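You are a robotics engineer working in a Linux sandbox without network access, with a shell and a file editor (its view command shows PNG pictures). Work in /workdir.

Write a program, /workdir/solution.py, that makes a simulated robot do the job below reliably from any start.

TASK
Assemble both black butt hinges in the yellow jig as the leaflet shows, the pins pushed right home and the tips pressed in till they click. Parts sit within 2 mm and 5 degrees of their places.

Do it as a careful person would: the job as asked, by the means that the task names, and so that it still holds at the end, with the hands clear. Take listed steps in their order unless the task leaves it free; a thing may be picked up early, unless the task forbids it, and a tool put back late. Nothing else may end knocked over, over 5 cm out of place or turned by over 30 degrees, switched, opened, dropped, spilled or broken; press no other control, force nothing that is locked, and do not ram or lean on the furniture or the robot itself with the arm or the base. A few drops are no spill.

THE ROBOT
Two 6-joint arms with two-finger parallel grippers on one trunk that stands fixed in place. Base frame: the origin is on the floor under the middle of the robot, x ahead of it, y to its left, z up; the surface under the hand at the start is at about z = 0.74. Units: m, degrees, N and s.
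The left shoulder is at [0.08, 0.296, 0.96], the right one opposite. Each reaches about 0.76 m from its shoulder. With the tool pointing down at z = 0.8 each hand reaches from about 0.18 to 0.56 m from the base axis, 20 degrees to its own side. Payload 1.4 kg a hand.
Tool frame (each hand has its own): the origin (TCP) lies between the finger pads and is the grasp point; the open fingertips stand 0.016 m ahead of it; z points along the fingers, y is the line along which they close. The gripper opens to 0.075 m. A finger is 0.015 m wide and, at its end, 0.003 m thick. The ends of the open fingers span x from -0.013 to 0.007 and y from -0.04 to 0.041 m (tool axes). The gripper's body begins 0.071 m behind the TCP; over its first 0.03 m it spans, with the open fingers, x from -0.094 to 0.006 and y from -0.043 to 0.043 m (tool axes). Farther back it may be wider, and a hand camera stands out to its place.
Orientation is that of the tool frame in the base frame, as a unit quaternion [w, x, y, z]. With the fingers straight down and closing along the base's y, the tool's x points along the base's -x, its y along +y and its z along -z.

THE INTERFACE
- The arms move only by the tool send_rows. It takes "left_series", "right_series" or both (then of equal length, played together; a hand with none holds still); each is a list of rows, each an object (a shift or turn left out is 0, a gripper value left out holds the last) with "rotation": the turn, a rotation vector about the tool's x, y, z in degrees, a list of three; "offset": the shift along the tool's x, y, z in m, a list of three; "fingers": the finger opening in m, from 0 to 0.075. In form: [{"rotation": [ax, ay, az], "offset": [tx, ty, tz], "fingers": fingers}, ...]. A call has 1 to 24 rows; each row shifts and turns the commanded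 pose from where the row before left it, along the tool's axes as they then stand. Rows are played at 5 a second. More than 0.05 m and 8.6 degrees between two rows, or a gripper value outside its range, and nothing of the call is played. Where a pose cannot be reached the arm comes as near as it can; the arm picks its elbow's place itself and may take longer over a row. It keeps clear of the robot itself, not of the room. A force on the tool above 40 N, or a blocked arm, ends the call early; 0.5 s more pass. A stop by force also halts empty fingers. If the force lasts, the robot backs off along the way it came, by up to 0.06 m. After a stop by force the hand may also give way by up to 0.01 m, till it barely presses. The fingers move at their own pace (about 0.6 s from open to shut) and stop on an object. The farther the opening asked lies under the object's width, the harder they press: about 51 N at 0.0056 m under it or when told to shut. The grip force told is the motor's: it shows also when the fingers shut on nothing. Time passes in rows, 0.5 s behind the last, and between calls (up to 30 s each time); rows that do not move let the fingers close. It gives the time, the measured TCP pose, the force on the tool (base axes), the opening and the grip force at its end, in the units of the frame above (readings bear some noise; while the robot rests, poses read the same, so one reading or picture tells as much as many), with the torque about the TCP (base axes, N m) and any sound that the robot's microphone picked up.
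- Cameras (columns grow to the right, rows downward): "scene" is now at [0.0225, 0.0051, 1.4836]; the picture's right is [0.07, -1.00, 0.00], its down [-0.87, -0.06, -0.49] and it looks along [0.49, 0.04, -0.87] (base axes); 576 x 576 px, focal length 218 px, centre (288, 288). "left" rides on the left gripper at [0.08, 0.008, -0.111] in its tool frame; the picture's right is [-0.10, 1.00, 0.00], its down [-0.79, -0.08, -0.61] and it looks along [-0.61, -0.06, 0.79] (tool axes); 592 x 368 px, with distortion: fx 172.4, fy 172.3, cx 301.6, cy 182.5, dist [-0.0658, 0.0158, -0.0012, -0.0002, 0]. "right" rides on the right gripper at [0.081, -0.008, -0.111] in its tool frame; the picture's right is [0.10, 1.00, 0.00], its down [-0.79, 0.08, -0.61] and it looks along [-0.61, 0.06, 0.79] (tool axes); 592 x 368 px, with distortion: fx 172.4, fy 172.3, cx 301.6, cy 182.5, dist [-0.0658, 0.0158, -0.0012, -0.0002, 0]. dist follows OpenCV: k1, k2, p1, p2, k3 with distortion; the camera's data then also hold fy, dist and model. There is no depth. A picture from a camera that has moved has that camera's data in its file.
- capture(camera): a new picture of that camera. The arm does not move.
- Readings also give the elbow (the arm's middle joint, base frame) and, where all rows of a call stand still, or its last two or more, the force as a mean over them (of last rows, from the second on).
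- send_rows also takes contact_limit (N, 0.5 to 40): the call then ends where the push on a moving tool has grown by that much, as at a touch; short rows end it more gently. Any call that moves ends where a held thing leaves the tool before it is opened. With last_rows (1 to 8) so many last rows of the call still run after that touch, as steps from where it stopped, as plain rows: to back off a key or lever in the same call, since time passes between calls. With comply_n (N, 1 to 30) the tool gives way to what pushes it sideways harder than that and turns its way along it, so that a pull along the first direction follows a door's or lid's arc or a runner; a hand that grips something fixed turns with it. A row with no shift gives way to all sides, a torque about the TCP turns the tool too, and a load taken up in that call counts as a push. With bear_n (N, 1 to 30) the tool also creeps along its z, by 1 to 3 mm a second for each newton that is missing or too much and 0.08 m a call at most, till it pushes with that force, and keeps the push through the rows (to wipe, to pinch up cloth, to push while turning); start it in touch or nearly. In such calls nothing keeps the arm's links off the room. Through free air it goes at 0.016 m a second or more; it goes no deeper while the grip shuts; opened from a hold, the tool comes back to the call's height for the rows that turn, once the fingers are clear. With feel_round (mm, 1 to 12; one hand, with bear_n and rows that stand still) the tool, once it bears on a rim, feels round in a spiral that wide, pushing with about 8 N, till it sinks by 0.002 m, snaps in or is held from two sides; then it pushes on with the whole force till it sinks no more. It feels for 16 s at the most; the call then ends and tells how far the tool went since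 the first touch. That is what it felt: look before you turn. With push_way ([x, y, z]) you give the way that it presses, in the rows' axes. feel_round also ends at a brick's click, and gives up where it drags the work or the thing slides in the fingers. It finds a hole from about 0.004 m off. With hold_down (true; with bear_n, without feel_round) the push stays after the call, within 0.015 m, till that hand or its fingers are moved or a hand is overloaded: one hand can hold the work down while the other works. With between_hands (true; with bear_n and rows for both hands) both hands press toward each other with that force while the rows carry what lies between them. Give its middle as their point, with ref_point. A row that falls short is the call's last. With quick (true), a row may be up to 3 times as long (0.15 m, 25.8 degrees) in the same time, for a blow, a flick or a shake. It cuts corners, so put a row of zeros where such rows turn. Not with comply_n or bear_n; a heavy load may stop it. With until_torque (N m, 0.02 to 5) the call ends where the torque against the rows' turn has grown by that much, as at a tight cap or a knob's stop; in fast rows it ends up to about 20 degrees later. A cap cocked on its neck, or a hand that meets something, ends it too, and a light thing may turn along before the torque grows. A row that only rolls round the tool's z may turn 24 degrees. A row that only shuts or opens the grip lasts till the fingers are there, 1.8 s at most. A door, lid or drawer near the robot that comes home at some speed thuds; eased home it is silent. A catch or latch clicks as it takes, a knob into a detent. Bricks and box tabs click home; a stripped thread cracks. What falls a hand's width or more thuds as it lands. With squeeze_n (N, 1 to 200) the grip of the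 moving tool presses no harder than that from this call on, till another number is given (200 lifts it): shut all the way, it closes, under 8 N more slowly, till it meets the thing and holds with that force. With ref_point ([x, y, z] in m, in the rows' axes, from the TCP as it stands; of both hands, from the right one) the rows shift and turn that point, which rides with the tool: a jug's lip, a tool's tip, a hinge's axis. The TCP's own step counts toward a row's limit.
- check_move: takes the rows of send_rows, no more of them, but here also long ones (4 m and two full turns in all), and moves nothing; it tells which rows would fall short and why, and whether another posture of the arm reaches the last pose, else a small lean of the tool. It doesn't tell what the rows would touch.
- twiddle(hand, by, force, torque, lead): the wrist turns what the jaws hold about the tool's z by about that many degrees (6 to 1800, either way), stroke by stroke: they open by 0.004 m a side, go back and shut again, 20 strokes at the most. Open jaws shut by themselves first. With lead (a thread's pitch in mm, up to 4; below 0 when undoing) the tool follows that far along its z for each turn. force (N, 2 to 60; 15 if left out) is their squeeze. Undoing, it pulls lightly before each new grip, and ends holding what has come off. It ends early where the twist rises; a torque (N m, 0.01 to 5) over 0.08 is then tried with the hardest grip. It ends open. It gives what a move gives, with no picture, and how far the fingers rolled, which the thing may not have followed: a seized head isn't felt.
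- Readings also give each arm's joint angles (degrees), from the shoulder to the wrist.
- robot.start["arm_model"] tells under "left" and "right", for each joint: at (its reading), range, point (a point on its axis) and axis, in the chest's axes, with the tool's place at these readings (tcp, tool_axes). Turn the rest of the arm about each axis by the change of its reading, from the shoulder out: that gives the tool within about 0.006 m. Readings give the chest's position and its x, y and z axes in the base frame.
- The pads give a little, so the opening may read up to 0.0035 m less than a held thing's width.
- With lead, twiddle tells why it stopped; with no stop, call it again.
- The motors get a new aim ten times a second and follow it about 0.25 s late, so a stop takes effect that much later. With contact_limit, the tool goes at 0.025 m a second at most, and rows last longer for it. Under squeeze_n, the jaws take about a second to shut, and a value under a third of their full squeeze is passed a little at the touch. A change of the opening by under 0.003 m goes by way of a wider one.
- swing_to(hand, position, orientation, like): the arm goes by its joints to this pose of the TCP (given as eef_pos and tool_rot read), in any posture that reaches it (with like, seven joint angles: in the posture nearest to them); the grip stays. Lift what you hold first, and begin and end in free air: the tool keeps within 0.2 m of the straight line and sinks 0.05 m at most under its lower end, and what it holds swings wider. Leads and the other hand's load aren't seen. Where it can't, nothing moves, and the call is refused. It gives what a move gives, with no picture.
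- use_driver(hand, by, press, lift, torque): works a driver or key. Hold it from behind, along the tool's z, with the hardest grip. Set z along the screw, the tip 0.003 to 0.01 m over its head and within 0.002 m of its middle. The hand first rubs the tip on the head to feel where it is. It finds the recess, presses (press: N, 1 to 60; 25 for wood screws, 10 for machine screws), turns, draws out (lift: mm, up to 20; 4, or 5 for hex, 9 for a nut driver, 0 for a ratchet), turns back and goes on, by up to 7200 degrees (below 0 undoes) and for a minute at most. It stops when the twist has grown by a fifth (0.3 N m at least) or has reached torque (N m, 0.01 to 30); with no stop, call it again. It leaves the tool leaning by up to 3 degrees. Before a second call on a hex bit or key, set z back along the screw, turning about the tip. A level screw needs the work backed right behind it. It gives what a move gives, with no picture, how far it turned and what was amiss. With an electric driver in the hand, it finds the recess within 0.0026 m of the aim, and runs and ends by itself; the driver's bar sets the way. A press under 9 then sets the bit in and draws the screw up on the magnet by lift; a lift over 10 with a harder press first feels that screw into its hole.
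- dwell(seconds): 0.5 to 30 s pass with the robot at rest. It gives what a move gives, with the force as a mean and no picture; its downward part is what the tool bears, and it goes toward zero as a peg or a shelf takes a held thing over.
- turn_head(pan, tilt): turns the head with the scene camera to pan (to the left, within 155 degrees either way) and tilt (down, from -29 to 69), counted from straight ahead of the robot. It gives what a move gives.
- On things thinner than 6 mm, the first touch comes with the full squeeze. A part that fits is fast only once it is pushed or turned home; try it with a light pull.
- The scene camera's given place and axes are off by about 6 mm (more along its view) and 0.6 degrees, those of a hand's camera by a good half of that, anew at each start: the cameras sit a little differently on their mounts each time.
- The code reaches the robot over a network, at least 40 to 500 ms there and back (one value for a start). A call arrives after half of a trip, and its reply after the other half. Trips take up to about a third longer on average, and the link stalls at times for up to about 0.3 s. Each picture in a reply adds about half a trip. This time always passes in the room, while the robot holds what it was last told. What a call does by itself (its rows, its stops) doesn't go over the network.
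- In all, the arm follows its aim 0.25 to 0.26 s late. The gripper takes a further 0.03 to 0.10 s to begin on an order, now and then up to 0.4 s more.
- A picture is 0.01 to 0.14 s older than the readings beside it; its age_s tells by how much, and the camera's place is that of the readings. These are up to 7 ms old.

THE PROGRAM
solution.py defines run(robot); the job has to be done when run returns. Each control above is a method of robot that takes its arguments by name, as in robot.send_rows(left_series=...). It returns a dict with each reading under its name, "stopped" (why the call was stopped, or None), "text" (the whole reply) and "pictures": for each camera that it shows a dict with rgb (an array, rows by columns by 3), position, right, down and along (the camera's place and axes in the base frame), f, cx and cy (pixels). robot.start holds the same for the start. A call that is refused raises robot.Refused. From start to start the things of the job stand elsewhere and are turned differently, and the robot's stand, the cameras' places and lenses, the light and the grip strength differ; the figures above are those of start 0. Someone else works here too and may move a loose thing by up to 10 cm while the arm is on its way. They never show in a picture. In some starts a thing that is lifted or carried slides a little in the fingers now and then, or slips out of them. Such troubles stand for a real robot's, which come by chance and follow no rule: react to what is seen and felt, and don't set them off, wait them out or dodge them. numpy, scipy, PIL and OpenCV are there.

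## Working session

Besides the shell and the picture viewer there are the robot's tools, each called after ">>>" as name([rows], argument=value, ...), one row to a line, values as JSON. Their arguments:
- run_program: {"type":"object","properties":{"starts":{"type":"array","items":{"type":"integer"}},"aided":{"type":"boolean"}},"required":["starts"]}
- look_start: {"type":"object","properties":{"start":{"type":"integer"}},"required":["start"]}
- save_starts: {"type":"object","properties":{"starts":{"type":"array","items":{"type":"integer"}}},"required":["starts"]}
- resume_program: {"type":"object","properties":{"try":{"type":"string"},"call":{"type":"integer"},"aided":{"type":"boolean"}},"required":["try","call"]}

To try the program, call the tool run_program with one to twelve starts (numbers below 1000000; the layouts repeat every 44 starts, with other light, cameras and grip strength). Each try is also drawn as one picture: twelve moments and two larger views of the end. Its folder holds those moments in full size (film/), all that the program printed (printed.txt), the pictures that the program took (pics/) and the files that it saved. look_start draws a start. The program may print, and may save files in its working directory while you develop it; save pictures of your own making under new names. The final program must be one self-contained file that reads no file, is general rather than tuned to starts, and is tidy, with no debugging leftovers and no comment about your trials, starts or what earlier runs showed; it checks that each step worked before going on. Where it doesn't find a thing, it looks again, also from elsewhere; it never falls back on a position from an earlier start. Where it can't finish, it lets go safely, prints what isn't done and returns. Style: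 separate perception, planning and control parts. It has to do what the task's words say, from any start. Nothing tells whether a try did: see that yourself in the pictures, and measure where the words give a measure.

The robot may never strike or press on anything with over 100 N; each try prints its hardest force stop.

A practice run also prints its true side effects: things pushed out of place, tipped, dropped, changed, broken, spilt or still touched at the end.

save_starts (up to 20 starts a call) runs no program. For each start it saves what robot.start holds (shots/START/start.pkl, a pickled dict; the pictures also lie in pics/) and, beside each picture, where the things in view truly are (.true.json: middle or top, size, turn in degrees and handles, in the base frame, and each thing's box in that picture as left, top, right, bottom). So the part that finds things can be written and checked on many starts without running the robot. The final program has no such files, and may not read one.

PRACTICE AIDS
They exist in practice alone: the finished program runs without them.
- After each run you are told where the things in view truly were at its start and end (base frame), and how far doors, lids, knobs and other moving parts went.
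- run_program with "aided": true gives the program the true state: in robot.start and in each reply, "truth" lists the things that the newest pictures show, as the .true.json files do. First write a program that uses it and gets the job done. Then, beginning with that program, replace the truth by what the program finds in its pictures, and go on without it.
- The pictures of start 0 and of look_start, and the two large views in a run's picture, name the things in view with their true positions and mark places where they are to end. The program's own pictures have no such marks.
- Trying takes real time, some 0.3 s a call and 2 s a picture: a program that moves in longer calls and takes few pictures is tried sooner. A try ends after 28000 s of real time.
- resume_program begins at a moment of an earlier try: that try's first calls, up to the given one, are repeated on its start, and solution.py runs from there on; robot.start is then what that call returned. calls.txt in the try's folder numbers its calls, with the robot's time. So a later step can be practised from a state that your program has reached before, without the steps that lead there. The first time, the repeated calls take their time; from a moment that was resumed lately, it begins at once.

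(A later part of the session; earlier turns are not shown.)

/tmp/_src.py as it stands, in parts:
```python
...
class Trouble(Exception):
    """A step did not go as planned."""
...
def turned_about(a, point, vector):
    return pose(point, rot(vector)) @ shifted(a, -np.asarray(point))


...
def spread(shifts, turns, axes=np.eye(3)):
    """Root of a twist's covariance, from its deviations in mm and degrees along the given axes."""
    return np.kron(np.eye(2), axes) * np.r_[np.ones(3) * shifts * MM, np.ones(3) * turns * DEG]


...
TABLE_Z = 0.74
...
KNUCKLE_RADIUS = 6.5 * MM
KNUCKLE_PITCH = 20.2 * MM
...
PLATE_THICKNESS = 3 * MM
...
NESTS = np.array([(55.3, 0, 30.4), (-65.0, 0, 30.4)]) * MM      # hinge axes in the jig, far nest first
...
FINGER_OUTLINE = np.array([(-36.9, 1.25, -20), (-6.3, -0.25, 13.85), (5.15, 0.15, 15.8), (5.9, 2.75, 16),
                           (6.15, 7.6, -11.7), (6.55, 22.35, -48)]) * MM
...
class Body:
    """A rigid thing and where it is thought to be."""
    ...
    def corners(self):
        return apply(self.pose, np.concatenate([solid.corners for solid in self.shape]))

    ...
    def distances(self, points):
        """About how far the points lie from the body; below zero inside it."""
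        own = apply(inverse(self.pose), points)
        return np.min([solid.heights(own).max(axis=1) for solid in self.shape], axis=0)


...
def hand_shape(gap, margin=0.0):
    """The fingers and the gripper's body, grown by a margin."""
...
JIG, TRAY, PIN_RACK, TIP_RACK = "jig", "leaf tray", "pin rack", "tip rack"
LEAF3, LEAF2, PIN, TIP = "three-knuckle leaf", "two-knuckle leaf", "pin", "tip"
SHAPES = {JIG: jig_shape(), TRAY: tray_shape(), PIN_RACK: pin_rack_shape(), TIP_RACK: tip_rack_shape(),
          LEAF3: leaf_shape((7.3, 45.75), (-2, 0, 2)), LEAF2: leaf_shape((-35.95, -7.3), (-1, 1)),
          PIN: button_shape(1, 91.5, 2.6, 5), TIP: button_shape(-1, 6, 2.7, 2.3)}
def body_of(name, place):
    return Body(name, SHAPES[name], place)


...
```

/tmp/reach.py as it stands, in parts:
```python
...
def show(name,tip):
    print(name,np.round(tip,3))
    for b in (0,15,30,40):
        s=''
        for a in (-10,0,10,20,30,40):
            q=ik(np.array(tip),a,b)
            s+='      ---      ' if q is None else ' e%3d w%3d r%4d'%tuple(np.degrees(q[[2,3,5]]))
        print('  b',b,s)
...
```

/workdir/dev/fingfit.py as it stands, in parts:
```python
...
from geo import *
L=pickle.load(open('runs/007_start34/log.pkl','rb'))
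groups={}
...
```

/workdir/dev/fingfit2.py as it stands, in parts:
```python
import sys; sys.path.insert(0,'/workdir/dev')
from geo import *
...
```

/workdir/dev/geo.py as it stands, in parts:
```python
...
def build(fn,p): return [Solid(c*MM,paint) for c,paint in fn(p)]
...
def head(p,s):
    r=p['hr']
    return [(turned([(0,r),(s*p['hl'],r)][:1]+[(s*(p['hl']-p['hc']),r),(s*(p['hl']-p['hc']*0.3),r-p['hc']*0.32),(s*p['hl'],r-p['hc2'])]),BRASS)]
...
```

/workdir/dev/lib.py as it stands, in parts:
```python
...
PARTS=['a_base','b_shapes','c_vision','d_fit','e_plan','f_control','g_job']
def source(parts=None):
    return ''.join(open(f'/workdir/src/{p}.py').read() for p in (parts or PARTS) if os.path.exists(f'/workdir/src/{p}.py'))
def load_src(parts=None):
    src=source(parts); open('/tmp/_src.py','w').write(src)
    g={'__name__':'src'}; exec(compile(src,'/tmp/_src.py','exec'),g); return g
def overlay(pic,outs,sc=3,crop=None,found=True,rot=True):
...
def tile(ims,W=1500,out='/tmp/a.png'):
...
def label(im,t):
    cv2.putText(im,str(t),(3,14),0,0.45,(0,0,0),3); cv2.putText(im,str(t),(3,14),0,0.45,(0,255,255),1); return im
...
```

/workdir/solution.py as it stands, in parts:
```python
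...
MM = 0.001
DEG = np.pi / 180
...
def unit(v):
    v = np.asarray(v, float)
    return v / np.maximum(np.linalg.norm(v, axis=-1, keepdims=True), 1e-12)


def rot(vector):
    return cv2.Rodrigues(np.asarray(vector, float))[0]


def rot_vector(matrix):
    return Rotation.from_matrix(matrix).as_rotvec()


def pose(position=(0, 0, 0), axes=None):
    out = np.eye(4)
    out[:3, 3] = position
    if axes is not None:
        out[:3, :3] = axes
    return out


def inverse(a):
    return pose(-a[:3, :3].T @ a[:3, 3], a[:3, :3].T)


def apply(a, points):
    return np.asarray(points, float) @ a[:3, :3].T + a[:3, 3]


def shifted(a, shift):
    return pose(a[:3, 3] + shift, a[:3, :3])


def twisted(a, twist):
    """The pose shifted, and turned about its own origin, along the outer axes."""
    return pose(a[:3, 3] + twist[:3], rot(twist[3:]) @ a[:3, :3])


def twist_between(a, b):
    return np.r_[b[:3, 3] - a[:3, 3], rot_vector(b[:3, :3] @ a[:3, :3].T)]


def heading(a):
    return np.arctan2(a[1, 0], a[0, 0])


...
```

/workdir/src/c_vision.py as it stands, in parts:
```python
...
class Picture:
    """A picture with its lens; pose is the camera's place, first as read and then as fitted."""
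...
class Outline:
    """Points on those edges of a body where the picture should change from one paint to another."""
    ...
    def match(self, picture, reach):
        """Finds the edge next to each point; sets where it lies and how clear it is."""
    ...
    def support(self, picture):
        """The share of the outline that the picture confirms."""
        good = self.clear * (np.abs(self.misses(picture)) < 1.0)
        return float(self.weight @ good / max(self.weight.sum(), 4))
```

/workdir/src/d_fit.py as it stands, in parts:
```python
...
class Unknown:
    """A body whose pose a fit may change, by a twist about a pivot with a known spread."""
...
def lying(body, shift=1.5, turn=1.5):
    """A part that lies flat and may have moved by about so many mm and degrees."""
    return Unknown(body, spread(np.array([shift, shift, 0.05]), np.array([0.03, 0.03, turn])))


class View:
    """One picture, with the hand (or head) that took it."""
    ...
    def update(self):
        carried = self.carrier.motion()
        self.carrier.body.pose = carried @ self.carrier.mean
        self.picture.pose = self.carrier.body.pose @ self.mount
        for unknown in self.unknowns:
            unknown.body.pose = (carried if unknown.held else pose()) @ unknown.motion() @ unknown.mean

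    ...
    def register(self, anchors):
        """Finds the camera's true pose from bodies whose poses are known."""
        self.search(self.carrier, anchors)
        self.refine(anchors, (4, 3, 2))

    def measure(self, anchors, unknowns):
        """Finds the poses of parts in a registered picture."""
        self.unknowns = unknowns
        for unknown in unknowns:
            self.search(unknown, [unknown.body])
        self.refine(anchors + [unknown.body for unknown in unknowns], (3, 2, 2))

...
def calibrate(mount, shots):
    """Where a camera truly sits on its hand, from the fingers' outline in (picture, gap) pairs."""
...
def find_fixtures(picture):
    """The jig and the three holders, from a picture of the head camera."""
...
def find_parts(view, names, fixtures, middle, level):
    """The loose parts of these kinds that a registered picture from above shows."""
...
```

```bash
cd /workdir; git mv -k src/d_kin.py dev/old/ 2>/dev/null; mv src/d_kin.py dev/old/ 2>/dev/null; cat > src/e_plan.py <<'E'


# ======================================================================================
# Planning: the arm's kinematics and its errors
# ======================================================================================

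class Kinematics:
    """The six moving joints of one arm, from the robot's own arm model."""

    def __init__(self, start, side):
        model = start["arm_model"][side]
        self.moving = [i for i, (low, high) in enumerate(model["range"]) if high > low]
        chest = pose(start["chest position"], np.array(start["chest axes"]).T)
        self.home = np.radians(model["at"])[self.moving]
        self.limits = np.radians(model["range"])[self.moving]
        self.points = apply(chest, np.array(model["point"])[self.moving])
        self.axes = unit(np.array(model["axis"])[self.moving]) @ chest[:3, :3].T
        self.tool = chest @ pose(model["tcp"], Rotation.from_matrix(np.array(model["tool_axes"]).T).as_matrix())

    def forward(self, angles):
        """The tool's pose, and its twist for each joint's turn."""
        turn, shift = np.eye(3), np.zeros(3)
        axes, points = np.empty((6, 3)), np.empty((6, 3))
        for i in range(6):
            axes[i], points[i] = turn @ self.axes[i], turn @ self.points[i] + shift
            turn = turn @ rot(self.axes[i] * (angles[i] - self.home[i]))
            shift = points[i] - turn @ self.points[i]
        tool = pose(shift, turn) @ self.tool
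        return tool, np.vstack([np.cross(axes, tool[:3, 3] - points).T, axes.T])

    def solve(self, goal, angles):
        """Joint angles for a pose, sought from the given ones; None where it is out of reach."""
        scale = np.array([1, 1, 1, 0.2, 0.2, 0.2])
        for _ in range(25):
            tool, jacobian = self.forward(angles)
            miss = np.r_[goal[:3, 3] - tool[:3, 3], cv2.Rodrigues(goal[:3, :3] @ tool[:3, :3].T)[0].ravel()] * scale
            if np.linalg.norm(miss) < 3e-5:
                return angles
            jacobian = jacobian * scale[:, None]
            step = np.linalg.solve(jacobian.T @ jacobian + 2e-5 * np.eye(6), jacobian.T @ miss)
            angles = np.clip(angles + step * min(1, 0.4 / np.abs(step).max()), *self.limits.T)
        return None

    def strain(self, goal):
        """Zero for a pose in easy reach, one or more near a joint's end, infinite out of reach."""
        angles = self.solve(goal, np.radians([0, 35, 80, 45, 90, 0]))
        if angles is None:
            return np.inf
        room = np.minimum(angles - self.limits[:, 0], self.limits[:, 1] - angles)
        if angles[2] > np.pi / 2:
            room[2] += 40 * DEG
        return float(np.sum(np.maximum((np.radians([16, 16, 65, 16, 16, 14]) - room)
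                                       / np.radians([8, 8, 22, 8, 8, 6]), 0) ** 2))


class ArmError:
    """Learns from the pictures how the true tool pose differs from the reading (a Gaussian process).

    The difference is a sum of joint offsets, the joints' play, an error common to the whole
    table, and a rest that changes slowly with the posture.
    """

    OFFSETS = np.radians([1.2, 1.2, 1.2, 2.0, 2.0, 3.0])
    PLAY = np.radians([0.2, 0.1, 0.1, 0.15, 0.25, 0.3])
    COMMON = spread(np.array([7, 7, 2]), np.array([0.3, 0.3, 1.0])) ** 2
    REST = spread(3, 0.7) ** 2

    def __init__(self, kinematics):
        self.kinematics, self.states, self.errors, self.noises = kinematics, [], [], []
        self.precision = np.zeros((0, 0))

    def state(self, angles, travel):
        return angles, travel, self.kinematics.forward(angles)[1]

    def kernel(self, a, b):
        joints = self.OFFSETS ** 2 + self.PLAY ** 2 * np.exp(-np.abs(a[1] - b[1]) / (0.5 * DEG))
        near = np.exp(-0.5 * np.sum((a[0] - b[0]) ** 2) / (25 * DEG) ** 2)
        return (a[2] * joints) @ b[2].T + self.COMMON + near * self.REST

    def learn(self, angles, travel, error, covariance):
        self.states.append(self.state(angles, travel))
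        self.errors.append(error)
        self.noises.append(covariance + spread(0.1, 0.05) ** 2)
        self.precision = np.linalg.inv(np.block([[self.kernel(a, b) + (noise if a is b else 0) for b in self.states]
                                                 for a, noise in zip(self.states, self.noises)]))

    def predict(self, angles, travel):
        """The expected error and its covariance."""
        here = self.state(angles, travel)
        if not self.states:
            return np.zeros(6), self.kernel(here, here)
        cross = np.hstack([self.kernel(here, state) for state in self.states])
        gain = cross @ self.precision
        return gain @ np.concatenate(self.errors), self.kernel(here, here) - gain @ cross.T


# ======================================================================================
# Planning: grips and viewpoints
# ======================================================================================

DOWN = np.diag([-1.0, 1.0, -1.0])


def grip_on(side, along, depth, lean, slant):
    """The tool's pose, in a part's axes, for a grip across the part's axis with the camera outward.

    The pads meet the axis at y = along and reach depth beyond it. The fingers lean away from
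    the robot, about that axis, and slant toward the robot's middle; both lengthen the reach.
    """
    axes = rot(-side * slant * X) @ rot(-side * np.pi / 2 * Z) @ DOWN
    pad = (FINGER_OUTLINE * [1, 0, 1] @ axes.T)[:, 1:]
    lowest = np.argmin(pad[:, 1])
    level = pad[lowest, 1] + depth
    ends = [np.interp(level, edge[:, 1], edge[:, 0]) for edge in (pad[lowest::-1], pad[lowest:])]
    return pose(axes=rot(-lean * Y)) @ pose((0, along - np.mean(ends), -level), axes)


def grip_for(name, side, lean, slant):
    """Leaves are held by a knuckle, as deep as the plate allows; pins and tips by the head."""
    above_plate = KNUCKLE_RADIUS - PLATE_THICKNESS
    if name == LEAF3:
        depth = min((above_plate + KNUCKLE_RADIUS * np.sin(lean)) / np.cos(lean), 5.5 * MM)
        return grip_on(side, 0, depth, lean, slant)
    if name == LEAF2:
        depth = (above_plate - (KNUCKLE_RADIUS + 2.8 * MM) * np.sin(lean)) / np.cos(lean)
        return grip_on(side, side * KNUCKLE_PITCH, depth, lean, slant)
    return grip_on(side, -7.5 * MM if name == PIN else 8.5 * MM, 4.5 * MM, lean, slant)


def tipped(seat, angle):
    """A two-knuckle leaf's pose with its outer edge on the seat and its knuckles raised."""
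    edge = apply(seat, SHAPES[LEAF2][0].corners.min(axis=0))
    return turned_about(seat, edge, -angle * seat[:3, 1])


def plan_transfer(kinematics, side, part, seat):
    """The grip for taking a part, and the part's pose for bringing it to its seat.

    A pin or tip may be turned about its axis on the way, and a two-knuckle leaf may arrive
    tipped, where the seat needs a greater lean than the grip can have.
    """
    plans = []
    leans = np.arange(0, 36, 4) * DEG
    for slant in np.arange(0, 41, 5) * DEG:
        grips = [grip_for(part.name, side, lean, slant) for lean in leans]
        taking = [kinematics.strain(part.pose @ grip) for grip in grips]
        bringing = [kinematics.strain(seat @ grip) for grip in grips]
        for first, second in itertools.product(range(len(leans)), repeat=2):
            turn = leans[second] - leans[first]
            cost = taking[first] + bringing[second] + ((leans[first] / DEG) ** 2 + (leans[second] / DEG) ** 2) / 60 ** 2
            if part.name == LEAF3:
                cost += (slant / (45 * DEG)) ** 2 + ((leans[first] - 12 * DEG) / (25 * DEG)) ** 2 + (np.inf if turn else 0)
                arrival = seat
            elif part.name == LEAF2:
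                cost += (slant / (35 * DEG)) ** 2 + (leans[first] / (9 * DEG)) ** 4 + (turn / (16 * DEG)) ** 2
                cost += np.inf if turn < 0 else 0
                arrival = tipped(seat, turn)
            else:
                cost += ((slant - 28 * DEG) / (20 * DEG)) ** 2
                arrival = seat @ pose(axes=rot(-turn * Y))
            plans.append((cost, grips[first], arrival))
    cost, grip, arrival = min(plans, key=lambda plan: plan[0])
    if cost > 12:
        raise Trouble(f"the {part.name} cannot be brought to its place from where it lies")
    return grip, arrival


def overhead(kinematics, point, distance):
    """A tool pose from which the hand's camera looks down on a point, with the fingers beside it."""
    bearing = np.arctan2(*(point - kinematics.points[0])[1::-1])
    poses = [pose(point, rot(bearing * Z) @ rot(-lean * Y) @ DOWN) @ pose((-0.045, 0, 0.11 - distance))
             for lean in np.arange(0, 41, 5) * DEG]
    return poses[int(np.argmin([kinematics.strain(tool) + 0.1 * k for k, tool in enumerate(poses)]))]
E
cat > src/f_control.py <<'E'


# ======================================================================================
# Control: one arm
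# ======================================================================================

OPEN = 0.075


class Arm:
    """Moves are given in true poses; the arm turns them into commands for its soft joints."""

    def __init__(self, robot, name):
        self.robot, self.name, self.side = robot, name, 1 if name == "left" else -1
        self.kinematics = Kinematics(robot.start, name)
        self.error = ArmError(self.kinematics)
        self.angles, self.travel = self.kinematics.home, np.zeros(6)
        self.note(robot.start)
        self.command = self.reading
        self.mount = None           # the camera's pose in the tool frame
        self.held = None            # the part in the fingers
        self.hold = None            # its pose in the tool frame

    def note(self, reply):
        w, x, y, z = reply[f"{self.name}_tool_rot"]
        self.reading = pose(reply[f"{self.name}_eef_pos"], Rotation.from_quat([x, y, z, w]).as_matrix())
        angles = np.radians(reply[f"{self.name}_joint angles"])[self.kinematics.moving]
        self.travel = self.travel + np.abs(angles - self.angles)
        self.angles, self.reply = angles, reply
        self.gap = reply[f"{self.name}_finger_gap"]
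        self.force = np.array(reply[f"{self.name}_force"])

    @property
    def tool(self):
        """The best guess of the true tool pose."""
        return twisted(self.reading, self.error.predict(self.angles, self.travel)[0])

    def reading_at(self, goal):
        """What the arm would read at a true pose."""
        reading, angles = twisted(goal, twist_between(self.tool, self.reading)), self.angles
        for _ in range(2):
            angles = self.kinematics.solve(reading, angles)
            if angles is None:
                raise Trouble(f"a pose is out of the {self.name} arm's reach")
            travel = self.travel + np.abs(angles - self.angles)
            reading = twisted(goal, -self.error.predict(angles, travel)[0])
        return reading

    def capture(self):
        return Picture(self.robot.capture(camera=self.name)["pictures"][self.name])

    def swing(self, goal):
        x, y, z, w = Rotation.from_matrix(goal[:3, :3]).as_quat()
        self.note(self.robot.swing_to(hand=self.name, position=goal[:3, 3].tolist(),
                                      orientation=[float(v) for v in (w, x, y, z)]))
        self.command = goal

    def play(self, commands, step=25 * MM, fingers=None, **options):
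        """Leads the command along straight lines, by at most step a row."""
        rows = []
        for command in commands:
            twist = twist_between(self.command, command)
            count = int(max(np.linalg.norm(twist[:3]) / step, np.linalg.norm(twist[3:]) / (7 * DEG))) + 1
            for _ in range(count):
                following = twisted(self.command, twist / count)
                change, self.command = inverse(self.command) @ following, following
                rows.append({"offset": change[:3, 3].tolist(), "rotation": (rot_vector(change[:3, :3]) / DEG).tolist()})
        if fingers is not None:
            rows[0]["fingers"] = float(fingers)
        for first in range(0, len(rows), 24):
            self.note(self.robot.send_rows(**{f"{self.name}_series": rows[first:first + 24]}, **options))
            if self.reply["stopped"]:
                self.command = self.reading
                raise Trouble(f"the {self.name} arm stopped: {self.reply['stopped']}")

    def move(self, *goals, **options):
        """Goes through true poses; the command keeps its present lead over the reading."""
        lead = twist_between(self.reading, self.command)
        self.play([twisted(self.reading_at(goal), lead) for goal in goals], **options)

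    def settle(self, goal, within=1.0, tries=5):
        """Corrects the command till the tool rests within so many mm (and degrees) of a true pose."""
        for _ in range(tries):
            miss = twist_between(self.tool, goal)
            if np.all(np.abs(miss[:3]) < np.multiply(within, MM)) and np.abs(miss[3:]).max() < np.min(within) * DEG:
                return True
            self.play([twisted(self.command, 0.8 * miss)], step=5 * MM)
        return False

    def reach(self, goal, within=1.0, tries=5, **options):
        self.move(goal, **options)
        return self.settle(goal, within, tries)

    def fingers(self, gap, **options):
        self.play([self.command], fingers=gap, **options)
E
cat > src/g_job.py <<'E'


# ======================================================================================
# The job: what lies where
# ======================================================================================

HOLDERS = {LEAF3: TRAY, LEAF2: TRAY, PIN: PIN_RACK, TIP: TIP_RACK}
CLEAR_Z = TABLE_Z + 55 * MM         # nothing on the table but the leaflet stands this high


class Bench:
    """What is known of the table, kept up to date from the pictures."""

    def __init__(self, fixtures):
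        self.fixtures, self.loose, self.placed = fixtures, [], []

    def scene(self):
        return [*self.fixtures.values(), *self.loose, *self.placed]

    def look(self, arm, unknowns=()):
        """Takes a picture, and finds in it the tool's true pose and the poses of the unknowns."""
        picture, unknowns = arm.capture(), list(unknowns)
        tool = arm.tool
        covariance = arm.error.predict(arm.angles, arm.travel)[1] + spread(0.7, 0.4) ** 2
        anchor = min(self.fixtures.values(), key=lambda body: body.distances(tool[None, :3, 3])[0])
        scene = [body for body in self.scene() if np.linalg.norm(body.pose[:3, 3] - tool[:3, 3]) < 0.42]
        if arm.held:
            arm.held.pose = tool @ arm.hold
            unknowns.append(in_hand(arm.held, tool))
            scene.append(arm.held)
        hand = Body("hand", hand_shape(arm.gap, 1.0), tool)
        for doubt in (1, 2, 3):
            view = View(picture, Unknown(hand.at(tool), doubt * np.linalg.cholesky(covariance)), arm.mount, scene)
            view.unknowns = unknowns
            view.register([anchor])
            if view.support(anchor) > 0.45 or view.outlines[anchor].weight.sum() < 20:
                break
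        else:
            raise Trouble(f"the {anchor.name} is not where the {arm.name} camera should see it")
        view.measure([anchor], unknowns)
        tool = view.carrier.body.pose
        arm.error.learn(arm.angles, arm.travel, twist_between(arm.reading, tool), view.covariance)
        if arm.held:
            arm.hold = inverse(tool) @ arm.held.pose
        return view

    def survey(self, arm, names, point):
        """Looks down on a spot and renews the list of the loose parts of these kinds around it."""
        travel(arm, overhead(arm.kinematics, point, 0.24), fingers=OPEN)
        self.loose = [part for part in self.loose if part.name not in names]
        view = self.look(arm)
        self.loose += find_parts(view, names, self.fixtures, point, point[2])


def in_hand(part, tool):
    """A held part may have slid and swivelled between the pads."""
    across, along = tool[:3, 1], part.pose[:3, 1]
    axes = np.column_stack([across, along, np.cross(across, along)])
    pivot = part.pose[:3, 3] + along * ((apply(tool, (0, 0, 12 * MM)) - part.pose[:3, 3]) @ along)
    roll = 2.0 if part.name in (LEAF3, LEAF2) else 0.01
    return Unknown(part, spread(np.array([0.3, 1.2, 1.2]), np.array([2.0, roll, 0.5]), axes), pivot, held=True)


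def raised(arm, tool):
    """The pose lifted, where needed, till the fingers and what they hold clear all on the table."""
    points = apply(tool, np.concatenate([solid.corners for solid in hand_shape(arm.gap)[:4]]))
    if arm.held:
        points = np.r_[points, arm.held.at(tool @ arm.hold).corners()]
    return shifted(tool, max(CLEAR_Z - points[:, 2].min(), 0) * Z)


def travel(arm, goal, **options):
    """Goes up, then across to over the goal."""
    above = raised(arm, arm.tool)
    if above[2, 3] > arm.tool[2, 3] + 4 * MM:
        arm.reach(above, within=5, step=12 * MM)
    arm.reach(raised(arm, goal), within=4, **options)


# ======================================================================================
# The job: the steps
# ======================================================================================

def take(bench, arm, part, grip):
    """Grips a loose part and lifts it."""
    travel(arm, part.pose @ grip, fingers=26 * MM)
    for height, slack in ((3 * MM, 3.0), (0.0, 1.0)):
        view = bench.look(arm, [lying(part, slack, slack)])
        if view.support(part) < 0.4:
            raise Trouble(f"the {part.name} is not where it was")
        arm.reach(shifted(part.pose @ grip, height * Z), within=(1.5, 1.2, 1.5 if height else 0.6), tries=4, step=8 * MM)
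    arm.fingers(0.0)
    if not 8 * MM < arm.gap < 15 * MM:
        raise Trouble(f"the fingers did not close on the {part.name}")
    tool = arm.tool
    hold = inverse(tool) @ part.pose
    hold[1, 3] = 0
    hold[:3, :3] = rot(np.cross(hold[:3, 1], unit(hold[:3, 1] * [1, 0, 1]))) @ hold[:3, :3]
    bench.loose.remove(part)
    arm.held, arm.hold = part, hold
    arm.reach(raised(arm, tool), within=5, step=10 * MM)
    bench.look(arm)


def let_go(bench, arm, gap=22 * MM):
    arm.fingers(gap)
    part, arm.held = arm.held, None
    bench.placed.append(part)
    arm.reach(shifted(arm.tool, 25 * MM * Z), within=6, step=8 * MM)


def lay_leaf(bench, arm, name, seat):
    part = min((part for part in bench.loose if part.name == name),
               key=lambda part: np.linalg.norm(part.pose[:3, 3] - seat[:3, 3]))
    grip, arrival = plan_transfer(arm.kinematics, arm.side, part, seat)
    take(bench, arm, part, grip)
    travel(arm, arrival @ inverse(arm.hold))
    bench.look(arm)
    arm.reach(shifted(arrival, 13 * MM * Z) @ inverse(arm.hold), within=(1, 1, 2), step=8 * MM)
    bench.look(arm)
    arm.settle(shifted(arrival, 11 * MM * Z) @ inverse(arm.hold), within=(0.7, 0.7, 2.5))
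    arm.move(shifted(arrival, -2 * MM * Z) @ inverse(arm.hold), step=3 * MM)
    bench.look(arm)
    let_go(bench, arm)
    bench.look(arm, [Unknown(part, spread(np.array([2, 1, 1]), np.array([1, 3, 1])))])
    return part


def get_ready(robot):
    """Parks the arms, finds the fixtures, and calibrates the hand cameras."""
    arms = [Arm(robot, name) for name in ("left", "right")]
    for arm in arms:
        shots = [(Picture(robot.start["pictures"][arm.name]), arm.gap)]
        arm.swing(pose((0.27, arm.side * 0.4, 0.97), DOWN))
        shots.append((arm.capture(), arm.gap))
        arm.mount = calibrate(inverse(arm.reading) @ shots[-1][0].pose, shots)
    return Bench(find_fixtures(Picture(robot.capture(camera="scene")["pictures"]["scene"]))), *arms
E
cat > dev/harness.py <<'E'


# ---------------------------------------------------------------- dev harness
import pickle, time, traceback
LOOKS, CALLS, NOTES = [], [], []
U = np.array([1000] * 3 + [1 / DEG] * 3)
np.set_printoptions(suppress=True, linewidth=200)
def say(*a):
    print(*a)
def fmt(v, n=1):
    return '[' + ' '.join(f'{x:.{n}f}' for x in np.ravel(v)) + ']'
class Spy:
    def __init__(s, robot):
        s.r = robot; s.start = robot.start; s.Refused = robot.Refused; s.n = 0; s.shot = None; s.t = 0
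    def __getattr__(s, name):
        def f(**k):
            r = getattr(s.r, name)(**k); s.n += 1; s.t = r.get('t', s.t)
            if name == 'capture': s.shot = r['pictures'][k['camera']]
            CALLS.append((s.n, name, k, {a: b for a, b in r.items() if a != 'pictures'}))
            if r.get('stopped'): print(f'   !! call {s.n} stopped: {r["stopped"]}')
            for key in r:
                if 'sound' in key or 'heard' in key: print(f'   ** call {s.n} {key}: {r[key]}')
            return r
        return f
_look = Bench.look
def look(self, arm, unknowns=(), **k):
    unknowns = list(unknowns); tool0 = arm.tool; hold0 = arm.hold; t0 = time.process_time()
    cov = arm.error.predict(arm.angles, arm.travel)[1]
    before = [u.body.pose for u in unknowns]
    scene0 = [(b.name, b.pose) for b in self.scene()]
    rec = dict(arm=arm.name, tool0=tool0, cov=cov, mount=arm.mount, gap=arm.gap, reading=arm.reading, command=arm.command, angles=arm.angles, travel=arm.travel,
               scene0=scene0, held=arm.held and (arm.held.name, hold0), unknowns=[(u.body.name, u.mean, u.root, u.pivot) for u in unknowns],
               where=traceback.extract_stack(limit=2)[0].name, force=arm.force)
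    LOOKS.append(rec)
    try:
        view = _look(self, arm, unknowns, **k)
    finally:
        rec['shot'] = arm.robot.shot; rec['call'] = arm.robot.n
    rec['tool'] = view.carrier.body.pose; rec['scene'] = [(b.name, b.pose) for b in view.scene[:-1]]
    rec['fitted'] = [(b.name, b.pose) for b in view.outlines]; rec['post'] = view.covariance
    s = f'L{len(LOOKS)-1} c{arm.robot.n} {rec["where"]} {arm.name[0]} surprise{fmt(twist_between(tool0, rec["tool"]) * U)} sup ' + ' '.join(f'{view.support(b):.2f}/{o.weight.sum():.0f}' for b, o in view.outlines.items())
    for u, p in zip(unknowns, before): s += f' moved{fmt(twist_between(p, u.body.pose) * U)}'
    if arm.held: s += f' slid{fmt(twist_between(rec["tool"] @ hold0, arm.held.pose) * U)}'
    jig = self.fixtures[JIG].pose
    for b in [u.body for u in unknowns] + ([arm.held] if arm.held else []):
        own = inverse(jig) @ b.pose
        if np.abs(own[:2, 3]).max() < 0.17:
            nest = NESTS[np.argmin(np.abs(NESTS[:, 0] - own[0, 3]))]
            s += f' injig{fmt(twist_between(pose(nest), own) * U)}'
    rec['line'] = s; say(s + f' {time.process_time() - t0:.1f}s')
    return view
Bench.look = look
def state_of(bench, arms):
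    return dict(fixtures={n: b.pose for n, b in bench.fixtures.items()}, loose=[(b.name, b.pose) for b in bench.loose], placed=[(b.name, b.pose) for b in bench.placed],
                arms=[dict(kin=a.kinematics.__dict__, err={k: v for k, v in a.error.__dict__.items() if k != 'kinematics'}, held=a.held and (a.held.name, a.held.pose),
                           rest={k: v for k, v in a.__dict__.items() if k not in ('robot', 'kinematics', 'error', 'held', 'reply')}) for a in arms])
STATES = {}
def checkpoint(name, bench, arms):
    STATES[name] = pickle.dumps(state_of(bench, arms)); say(f'== checkpoint {name} at call {arms[0].robot.n} t={arms[0].robot.t}')
def restore(robot, blob):
    st = pickle.loads(blob); bench = Bench({n: body_of(n, p) for n, p in st['fixtures'].items()})
    bench.loose = [body_of(*b) for b in st['loose']]; bench.placed = [body_of(*b) for b in st['placed']]; arms = []
    for d in st['arms']:
        a = Arm.__new__(Arm); a.__dict__.update(d['rest']); a.robot = robot
        a.kinematics = Kinematics.__new__(Kinematics); a.kinematics.__dict__.update(d['kin'])
        a.error = ArmError(a.kinematics); a.error.__dict__.update(d['err']); a.held = d['held'] and body_of(*d['held']); arms.append(a)
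    return bench, *arms
def guarded(body):
    def run(robot):
        try:
            body(Spy(robot))
        except Exception:
            print(traceback.format_exc()[-1200:])
        finally:
            pickle.dump(dict(looks=LOOKS, calls=CALLS, states=STATES, notes=NOTES), open('log.pkl', 'wb'))
    return run
E
cat > dev/build.py <<'E'
# usage: build.py [experiment.py [run_dir checkpoint]] | final
import sys, base64, zlib; sys.path.insert(0,'/workdir/dev')
from lib import *
s=source()
if sys.argv[1]!='final':
    s+=open('/workdir/dev/harness.py').read()
    if len(sys.argv)>2:
        blob=pickle.load(open(sys.argv[2]+'/log.pkl','rb'))['states'][sys.argv[3]]
        st=pickle.loads(blob)
        s+='\nimport base64, zlib\nBLOB=zlib.decompress(base64.b64decode(%r))\n'%base64.b64encode(zlib.compress(blob)).decode()
    s+='\n'+open(sys.argv[1]).read()
open('/workdir/solution.py','w').write(s); compile(s,'solution.py','exec'); print(len(s))
E
cat > dev/show.py <<'E'
# usage: show.py run_dir scale looks... [-c x0,y0,x1,y1] [-n]: overlays of fitted looks
import sys; sys.path.insert(0,'/workdir/dev')
from lib import *
globals().update({k:v for k,v in load_src(PARTS[:4]).items() if k[:2]!='__'})
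a=sys.argv[1:]; crop=None; bare='-n' in a
if bare: a.remove('-n')
if '-c' in a: i=a.index('-c'); crop=tuple(map(int,a[i+1].split(','))); a=a[:i]+a[i+2:]
d=glob.glob(f'/workdir/runs/{a[0]}*')[0]
L=pickle.load(open(d+'/log.pkl','rb'))['looks']; ims=[]
for i in map(int,a[2:]):
    r=L[i]; p=Picture(r['shot']); tool=r.get('tool',r['tool0']); p.pose=tool@r['mount']
    scene=[body_of(*b) for b in r.get('scene',r['scene0'])]+[Body('hand',hand_shape(r['gap'],1.),tool)]
    outs=[Outline(p,body_of(*b),scene) for b in r.get('fitted',r['scene0'])]
    for o in outs: o.match(p,2)
    ims.append(label(overlay(p,[] if bare else outs,float(a[1]),crop or ((0,0,592,250) if bare else None)),f"L{i} {r['where']}"))
tile(ims)
E
cat > dev/x1.py <<'E'
@guarded
def run(robot):
    bench, left, right = get_ready(robot)
    for b in bench.fixtures.values(): say(b.name, fmt(b.pose[:2, 3] * 1000), round(heading(b.pose) / DEG, 1))
    bench.survey(left, (LEAF3, LEAF2), bench.fixtures[TRAY].pose[:3, 3] + 21 * MM * Z)
    for b in bench.loose: say(b.name, fmt((inverse(bench.fixtures[TRAY].pose) @ b.pose)[:3, 3] * 1000), round(heading(b.pose) / DEG, 1))
    checkpoint('surveyed', bench, (left, right))
    jig = bench.fixtures[JIG].pose
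    for nest in NESTS[:1]:
        lay_leaf(bench, left, LEAF3, jig @ pose(nest + 0.7 * MM * X))
        lay_leaf(bench, left, LEAF2, jig @ pose(nest))
    checkpoint('leaves', bench, (left, right))
E
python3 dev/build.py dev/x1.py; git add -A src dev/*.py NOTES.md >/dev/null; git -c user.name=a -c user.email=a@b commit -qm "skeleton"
```

```text
58254
bash: git: command not found
bash: git: command not found
```

>>> run_program(starts=[0])

```text
start 0: the program ran to its end; ended at 69 s after 62 calls; force stops 0; side effects: none; picture: runs/010_start0/film.png
truly, at the start (base frame, m): three-knuckle leaf middle [0.497, 0.397, 0.764], turned 8.0 degrees; two-knuckle leaf middle [0.414, 0.397, 0.764], turned 179.0 degrees; button-head pin middle [0.431, -0.302, 0.764], turned 10.0 degrees; three-knuckle leaf middle [0.497, 0.263, 0.764], turned 8.0 degrees; two-knuckle leaf middle [0.414, 0.263, 0.764], turned 179.0 degrees; button-head pin middle [0.479, -0.302, 0.764], turned 10.0 degrees; button tip middle [0.315, 0.296, 0.763], turned 90.0 degrees; button tip middle [0.315, 0.24, 0.763], turned 90.0 degrees; leaflet middle [0.72, 0.146, 0.873], turned -89.0 degrees
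truly, at the end (base frame, m): three-knuckle leaf middle [0.497, 0.397, 0.764], turned 8.0 degrees; two-knuckle leaf middle [0.414, 0.397, 0.764], turned 179.0 degrees; button-head pin middle [0.431, -0.302, 0.764], turned 10.0 degrees; three-knuckle leaf middle [0.524, 0.03, 0.77], turned 0.0 degrees; two-knuckle leaf middle [0.49, 0.03, 0.77], turned -179.0 degrees; button-head pin middle [0.479, -0.302, 0.764], turned 10.0 degrees; button tip middle [0.315, 0.296, 0.763], turned 90.0 degrees; button tip middle [0.315, 0.24, 0.763], turned 90.0 degrees; leaflet middle [0.72, 0.146, 0.873], turned -89.0 degrees
jig [445.6 19.1] 0.1
leaf tray [444.3 313.3] 1.4
pin rack [452.9 -311.1] 0.1
tip rack [307.8 254.1] 1.7
L0 c8 survey l surprise[-10.2 -14.8 -0.4 -0.4 0.7 -0.8] sup 0.99/213 0.1s
three-knuckle leaf [22.2 66.7 24.5] 1.7
three-knuckle leaf [22.2 -66.7 24.5] 1.3
two-knuckle leaf [-25.8 67.0 24.5] 1.5
two-knuckle leaf [-25.9 -67.1 24.5] 1.3
== checkpoint surveyed at call 8 t=9.9
L1 c10 take l surprise[1.9 -4.7 0.2 1.1 -0.3 -0.4] sup 0.99/284 0.89/78 moved[0.0 -0.2 -0.0 0.0 0.0 -0.3] 0.2s
L2 c13 take l surprise[0.8 -0.1 1.3 -0.1 -0.1 -0.1] sup 0.99/266 0.83/92 moved[0.2 0.3 -0.0 0.0 -0.0 0.2] 0.2s
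L3 c21 take l surprise[0.1 0.8 -0.3 -0.1 -0.0 0.1] sup 0.99/201 0.88/91 slid[0.1 -0.0 -0.3 -0.4 0.2 0.2] 0.2s
L4 c25 lay_leaf l surprise[10.6 6.8 -1.9 0.9 -0.2 -1.2] sup 0.59/537 0.88/92 slid[0.1 -0.2 0.1 0.2 0.4 0.1] injig[13.1 7.6 30.1 1.2 -0.1 -1.1] 0.2s
L5 c31 lay_leaf l surprise[1.1 1.8 -0.6 0.1 0.0 -0.1] sup 0.55/615 0.87/85 slid[0.6 0.4 -2.2 1.5 1.4 0.0] injig[1.5 1.2 10.3 1.6 1.4 0.1] 0.3s
L6 c38 lay_leaf l surprise[0.2 -0.1 0.5 0.4 -0.1 -0.0] sup 0.59/624 0.88/85 slid[0.1 -0.3 -0.4 0.3 -0.5 0.1] injig[2.2 -1.5 5.1 0.2 -1.0 0.1] 0.2s
L7 c41 lay_leaf l surprise[0.5 -0.0 -0.2 0.1 -0.0 0.1] sup 0.56/616 0.85/74 moved[-2.7 1.8 -2.6 1.1 1.8 0.5] injig[-0.6 0.3 2.5 1.3 0.8 0.6] 0.3s
L8 c44 take l surprise[0.2 -1.8 0.8 -0.2 -0.0 0.0] sup 0.99/298 0.95/61 moved[0.0 0.3 -0.0 -0.0 -0.0 0.0] 0.2s
L9 c47 take l surprise[0.7 -0.4 0.5 -0.2 -0.2 -0.0] sup 0.99/276 0.88/62 moved[-0.2 -0.1 -0.0 -0.0 -0.0 -0.1] 0.2s
L10 c52 take l surprise[0.3 1.0 0.2 0.1 -0.2 0.3] sup 0.98/300 0.91/47 slid[-0.1 -1.3 0.5 -0.0 -0.3 0.0] 0.2s
L11 c54 lay_leaf l surprise[1.7 0.5 1.0 -0.1 0.0 -0.1] sup 0.62/444 0.94/31 slid[0.0 -0.2 -0.2 -0.1 0.6 -0.1] injig[2.3 1.9 37.2 -0.1 -4.1 -0.4] 0.2s
L12 c57 lay_leaf l surprise[-0.4 0.2 -1.3 -0.0 0.1 0.0] sup 0.62/508 0.94/32 slid[-0.1 -0.3 -0.1 -0.1 -0.5 -0.2] injig[-0.4 -0.1 13.6 0.0 -4.3 -0.2] 0.2s
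L13 c59 lay_leaf l surprise[0.8 0.7 1.0 0.1 -0.2 -0.0] sup 0.63/533 1.00/22 slid[0.1 0.3 -0.1 0.5 0.7 0.3] injig[-0.5 -0.1 2.3 0.5 -3.5 0.1] 0.3s
L14 c62 lay_leaf l surprise[-0.5 -0.7 -0.4 -0.0 -0.0 0.0] sup 0.62/481 1.00/24 moved[0.1 0.5 -0.4 0.2 0.4 0.2] injig[-0.5 0.4 1.8 0.7 -3.1 0.3] 0.2s
== checkpoint leaves at call 62 t=68.2
```

```bash
cd /workdir; cp -r src /tmp/src_bak1; python3 dev/show.py 010 2.5 6 7 14 -c 0,0,592,240
```

```text
(no output)
```

View /tmp/a.png

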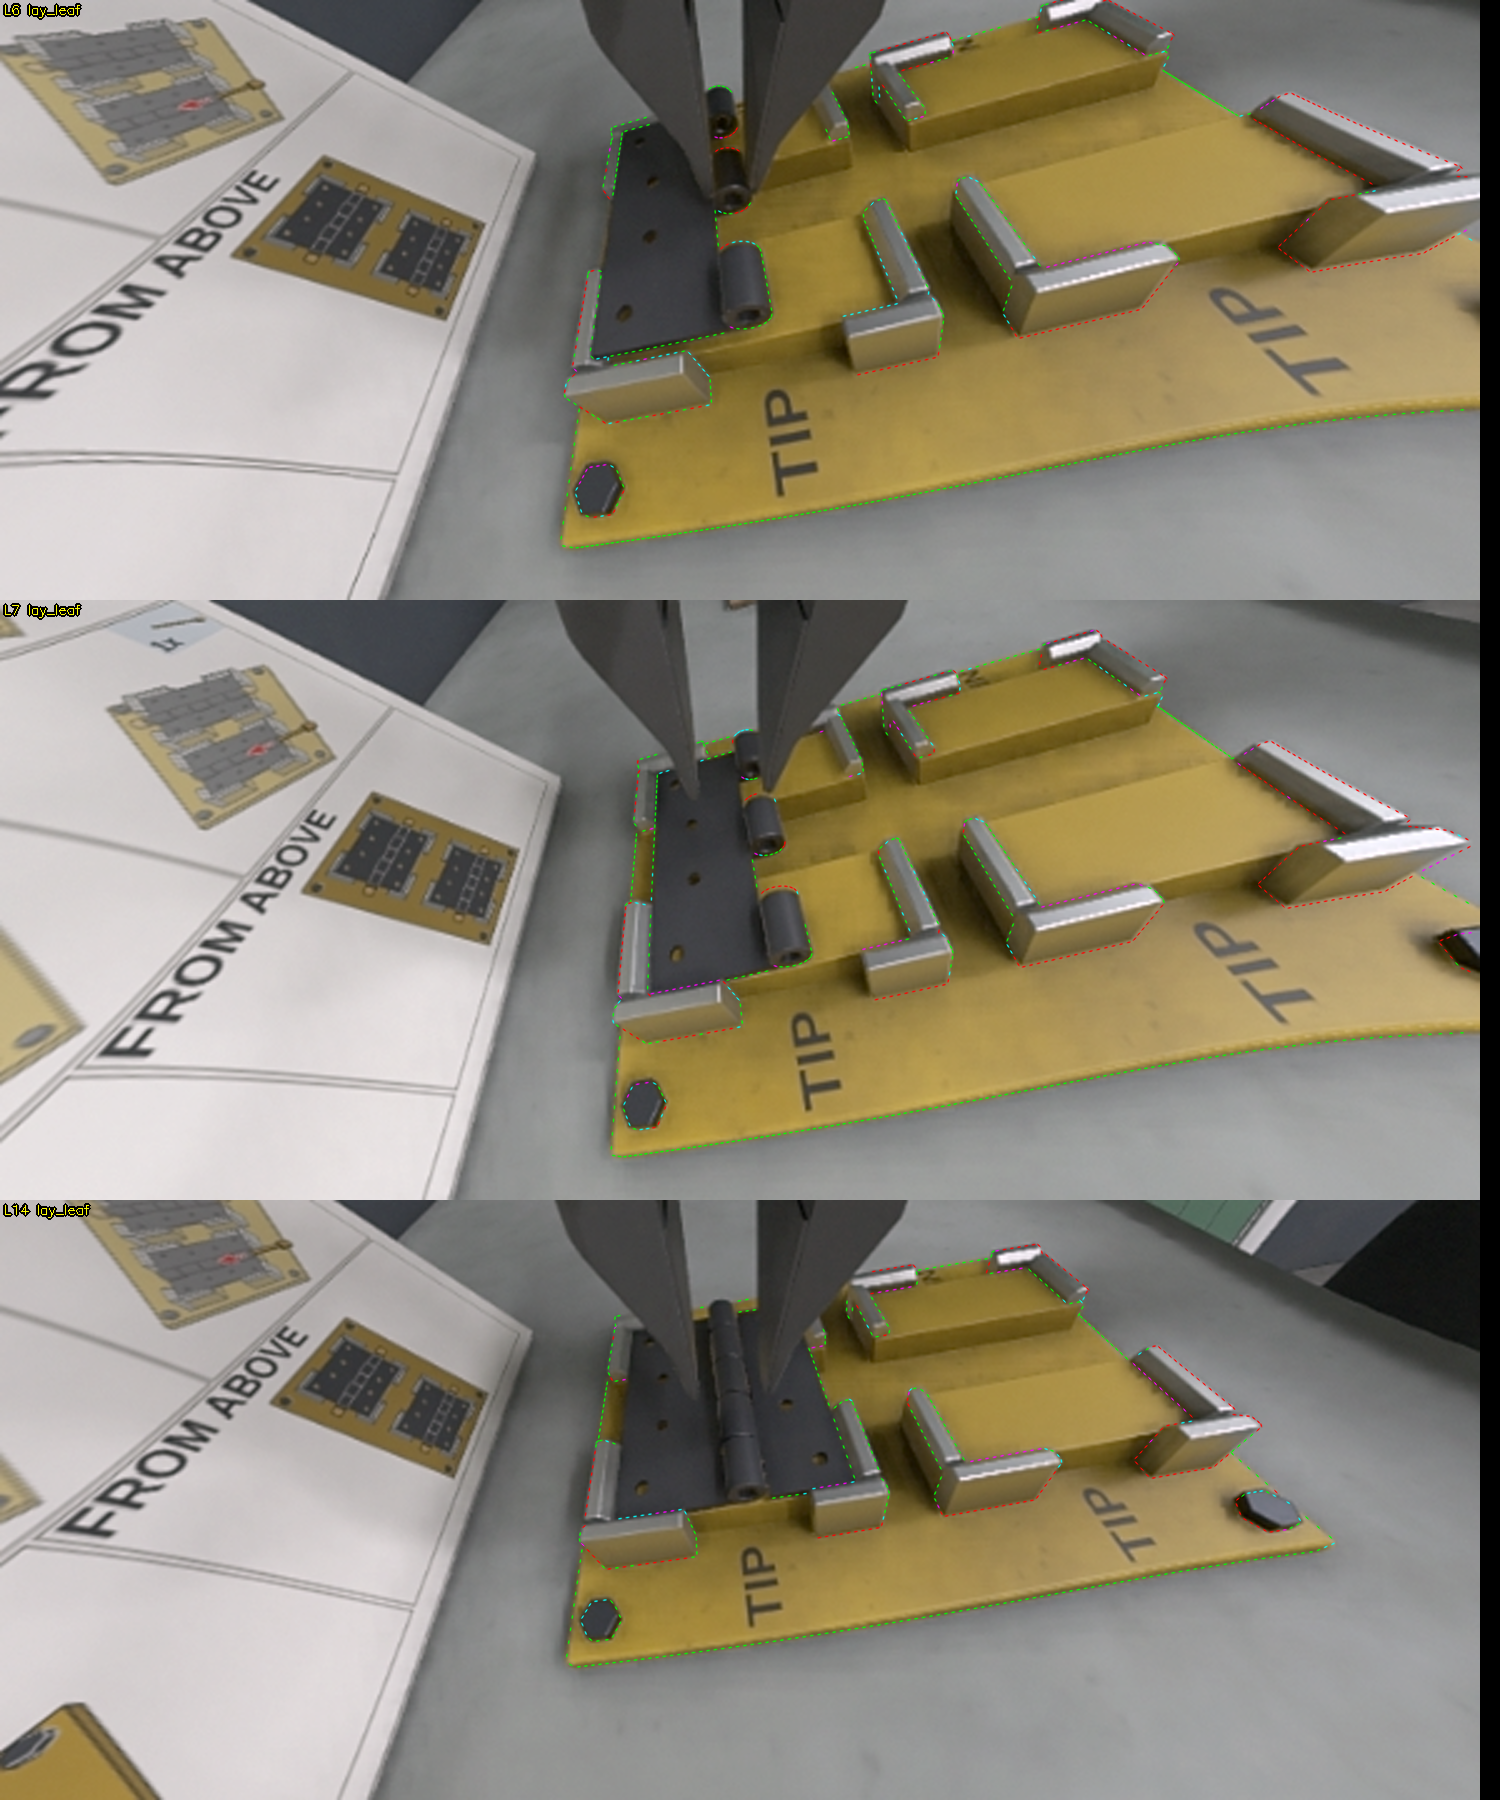

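```bash
cd /workdir; python3 dev/show.py 010 5 6 7 -n -c 70,60,370,190; python3 - <<'E'
import cv2
a=cv2.imread('/tmp/a.png'); cv2.imwrite('/tmp/b.png',a)
E
```

```text
(no output)
```

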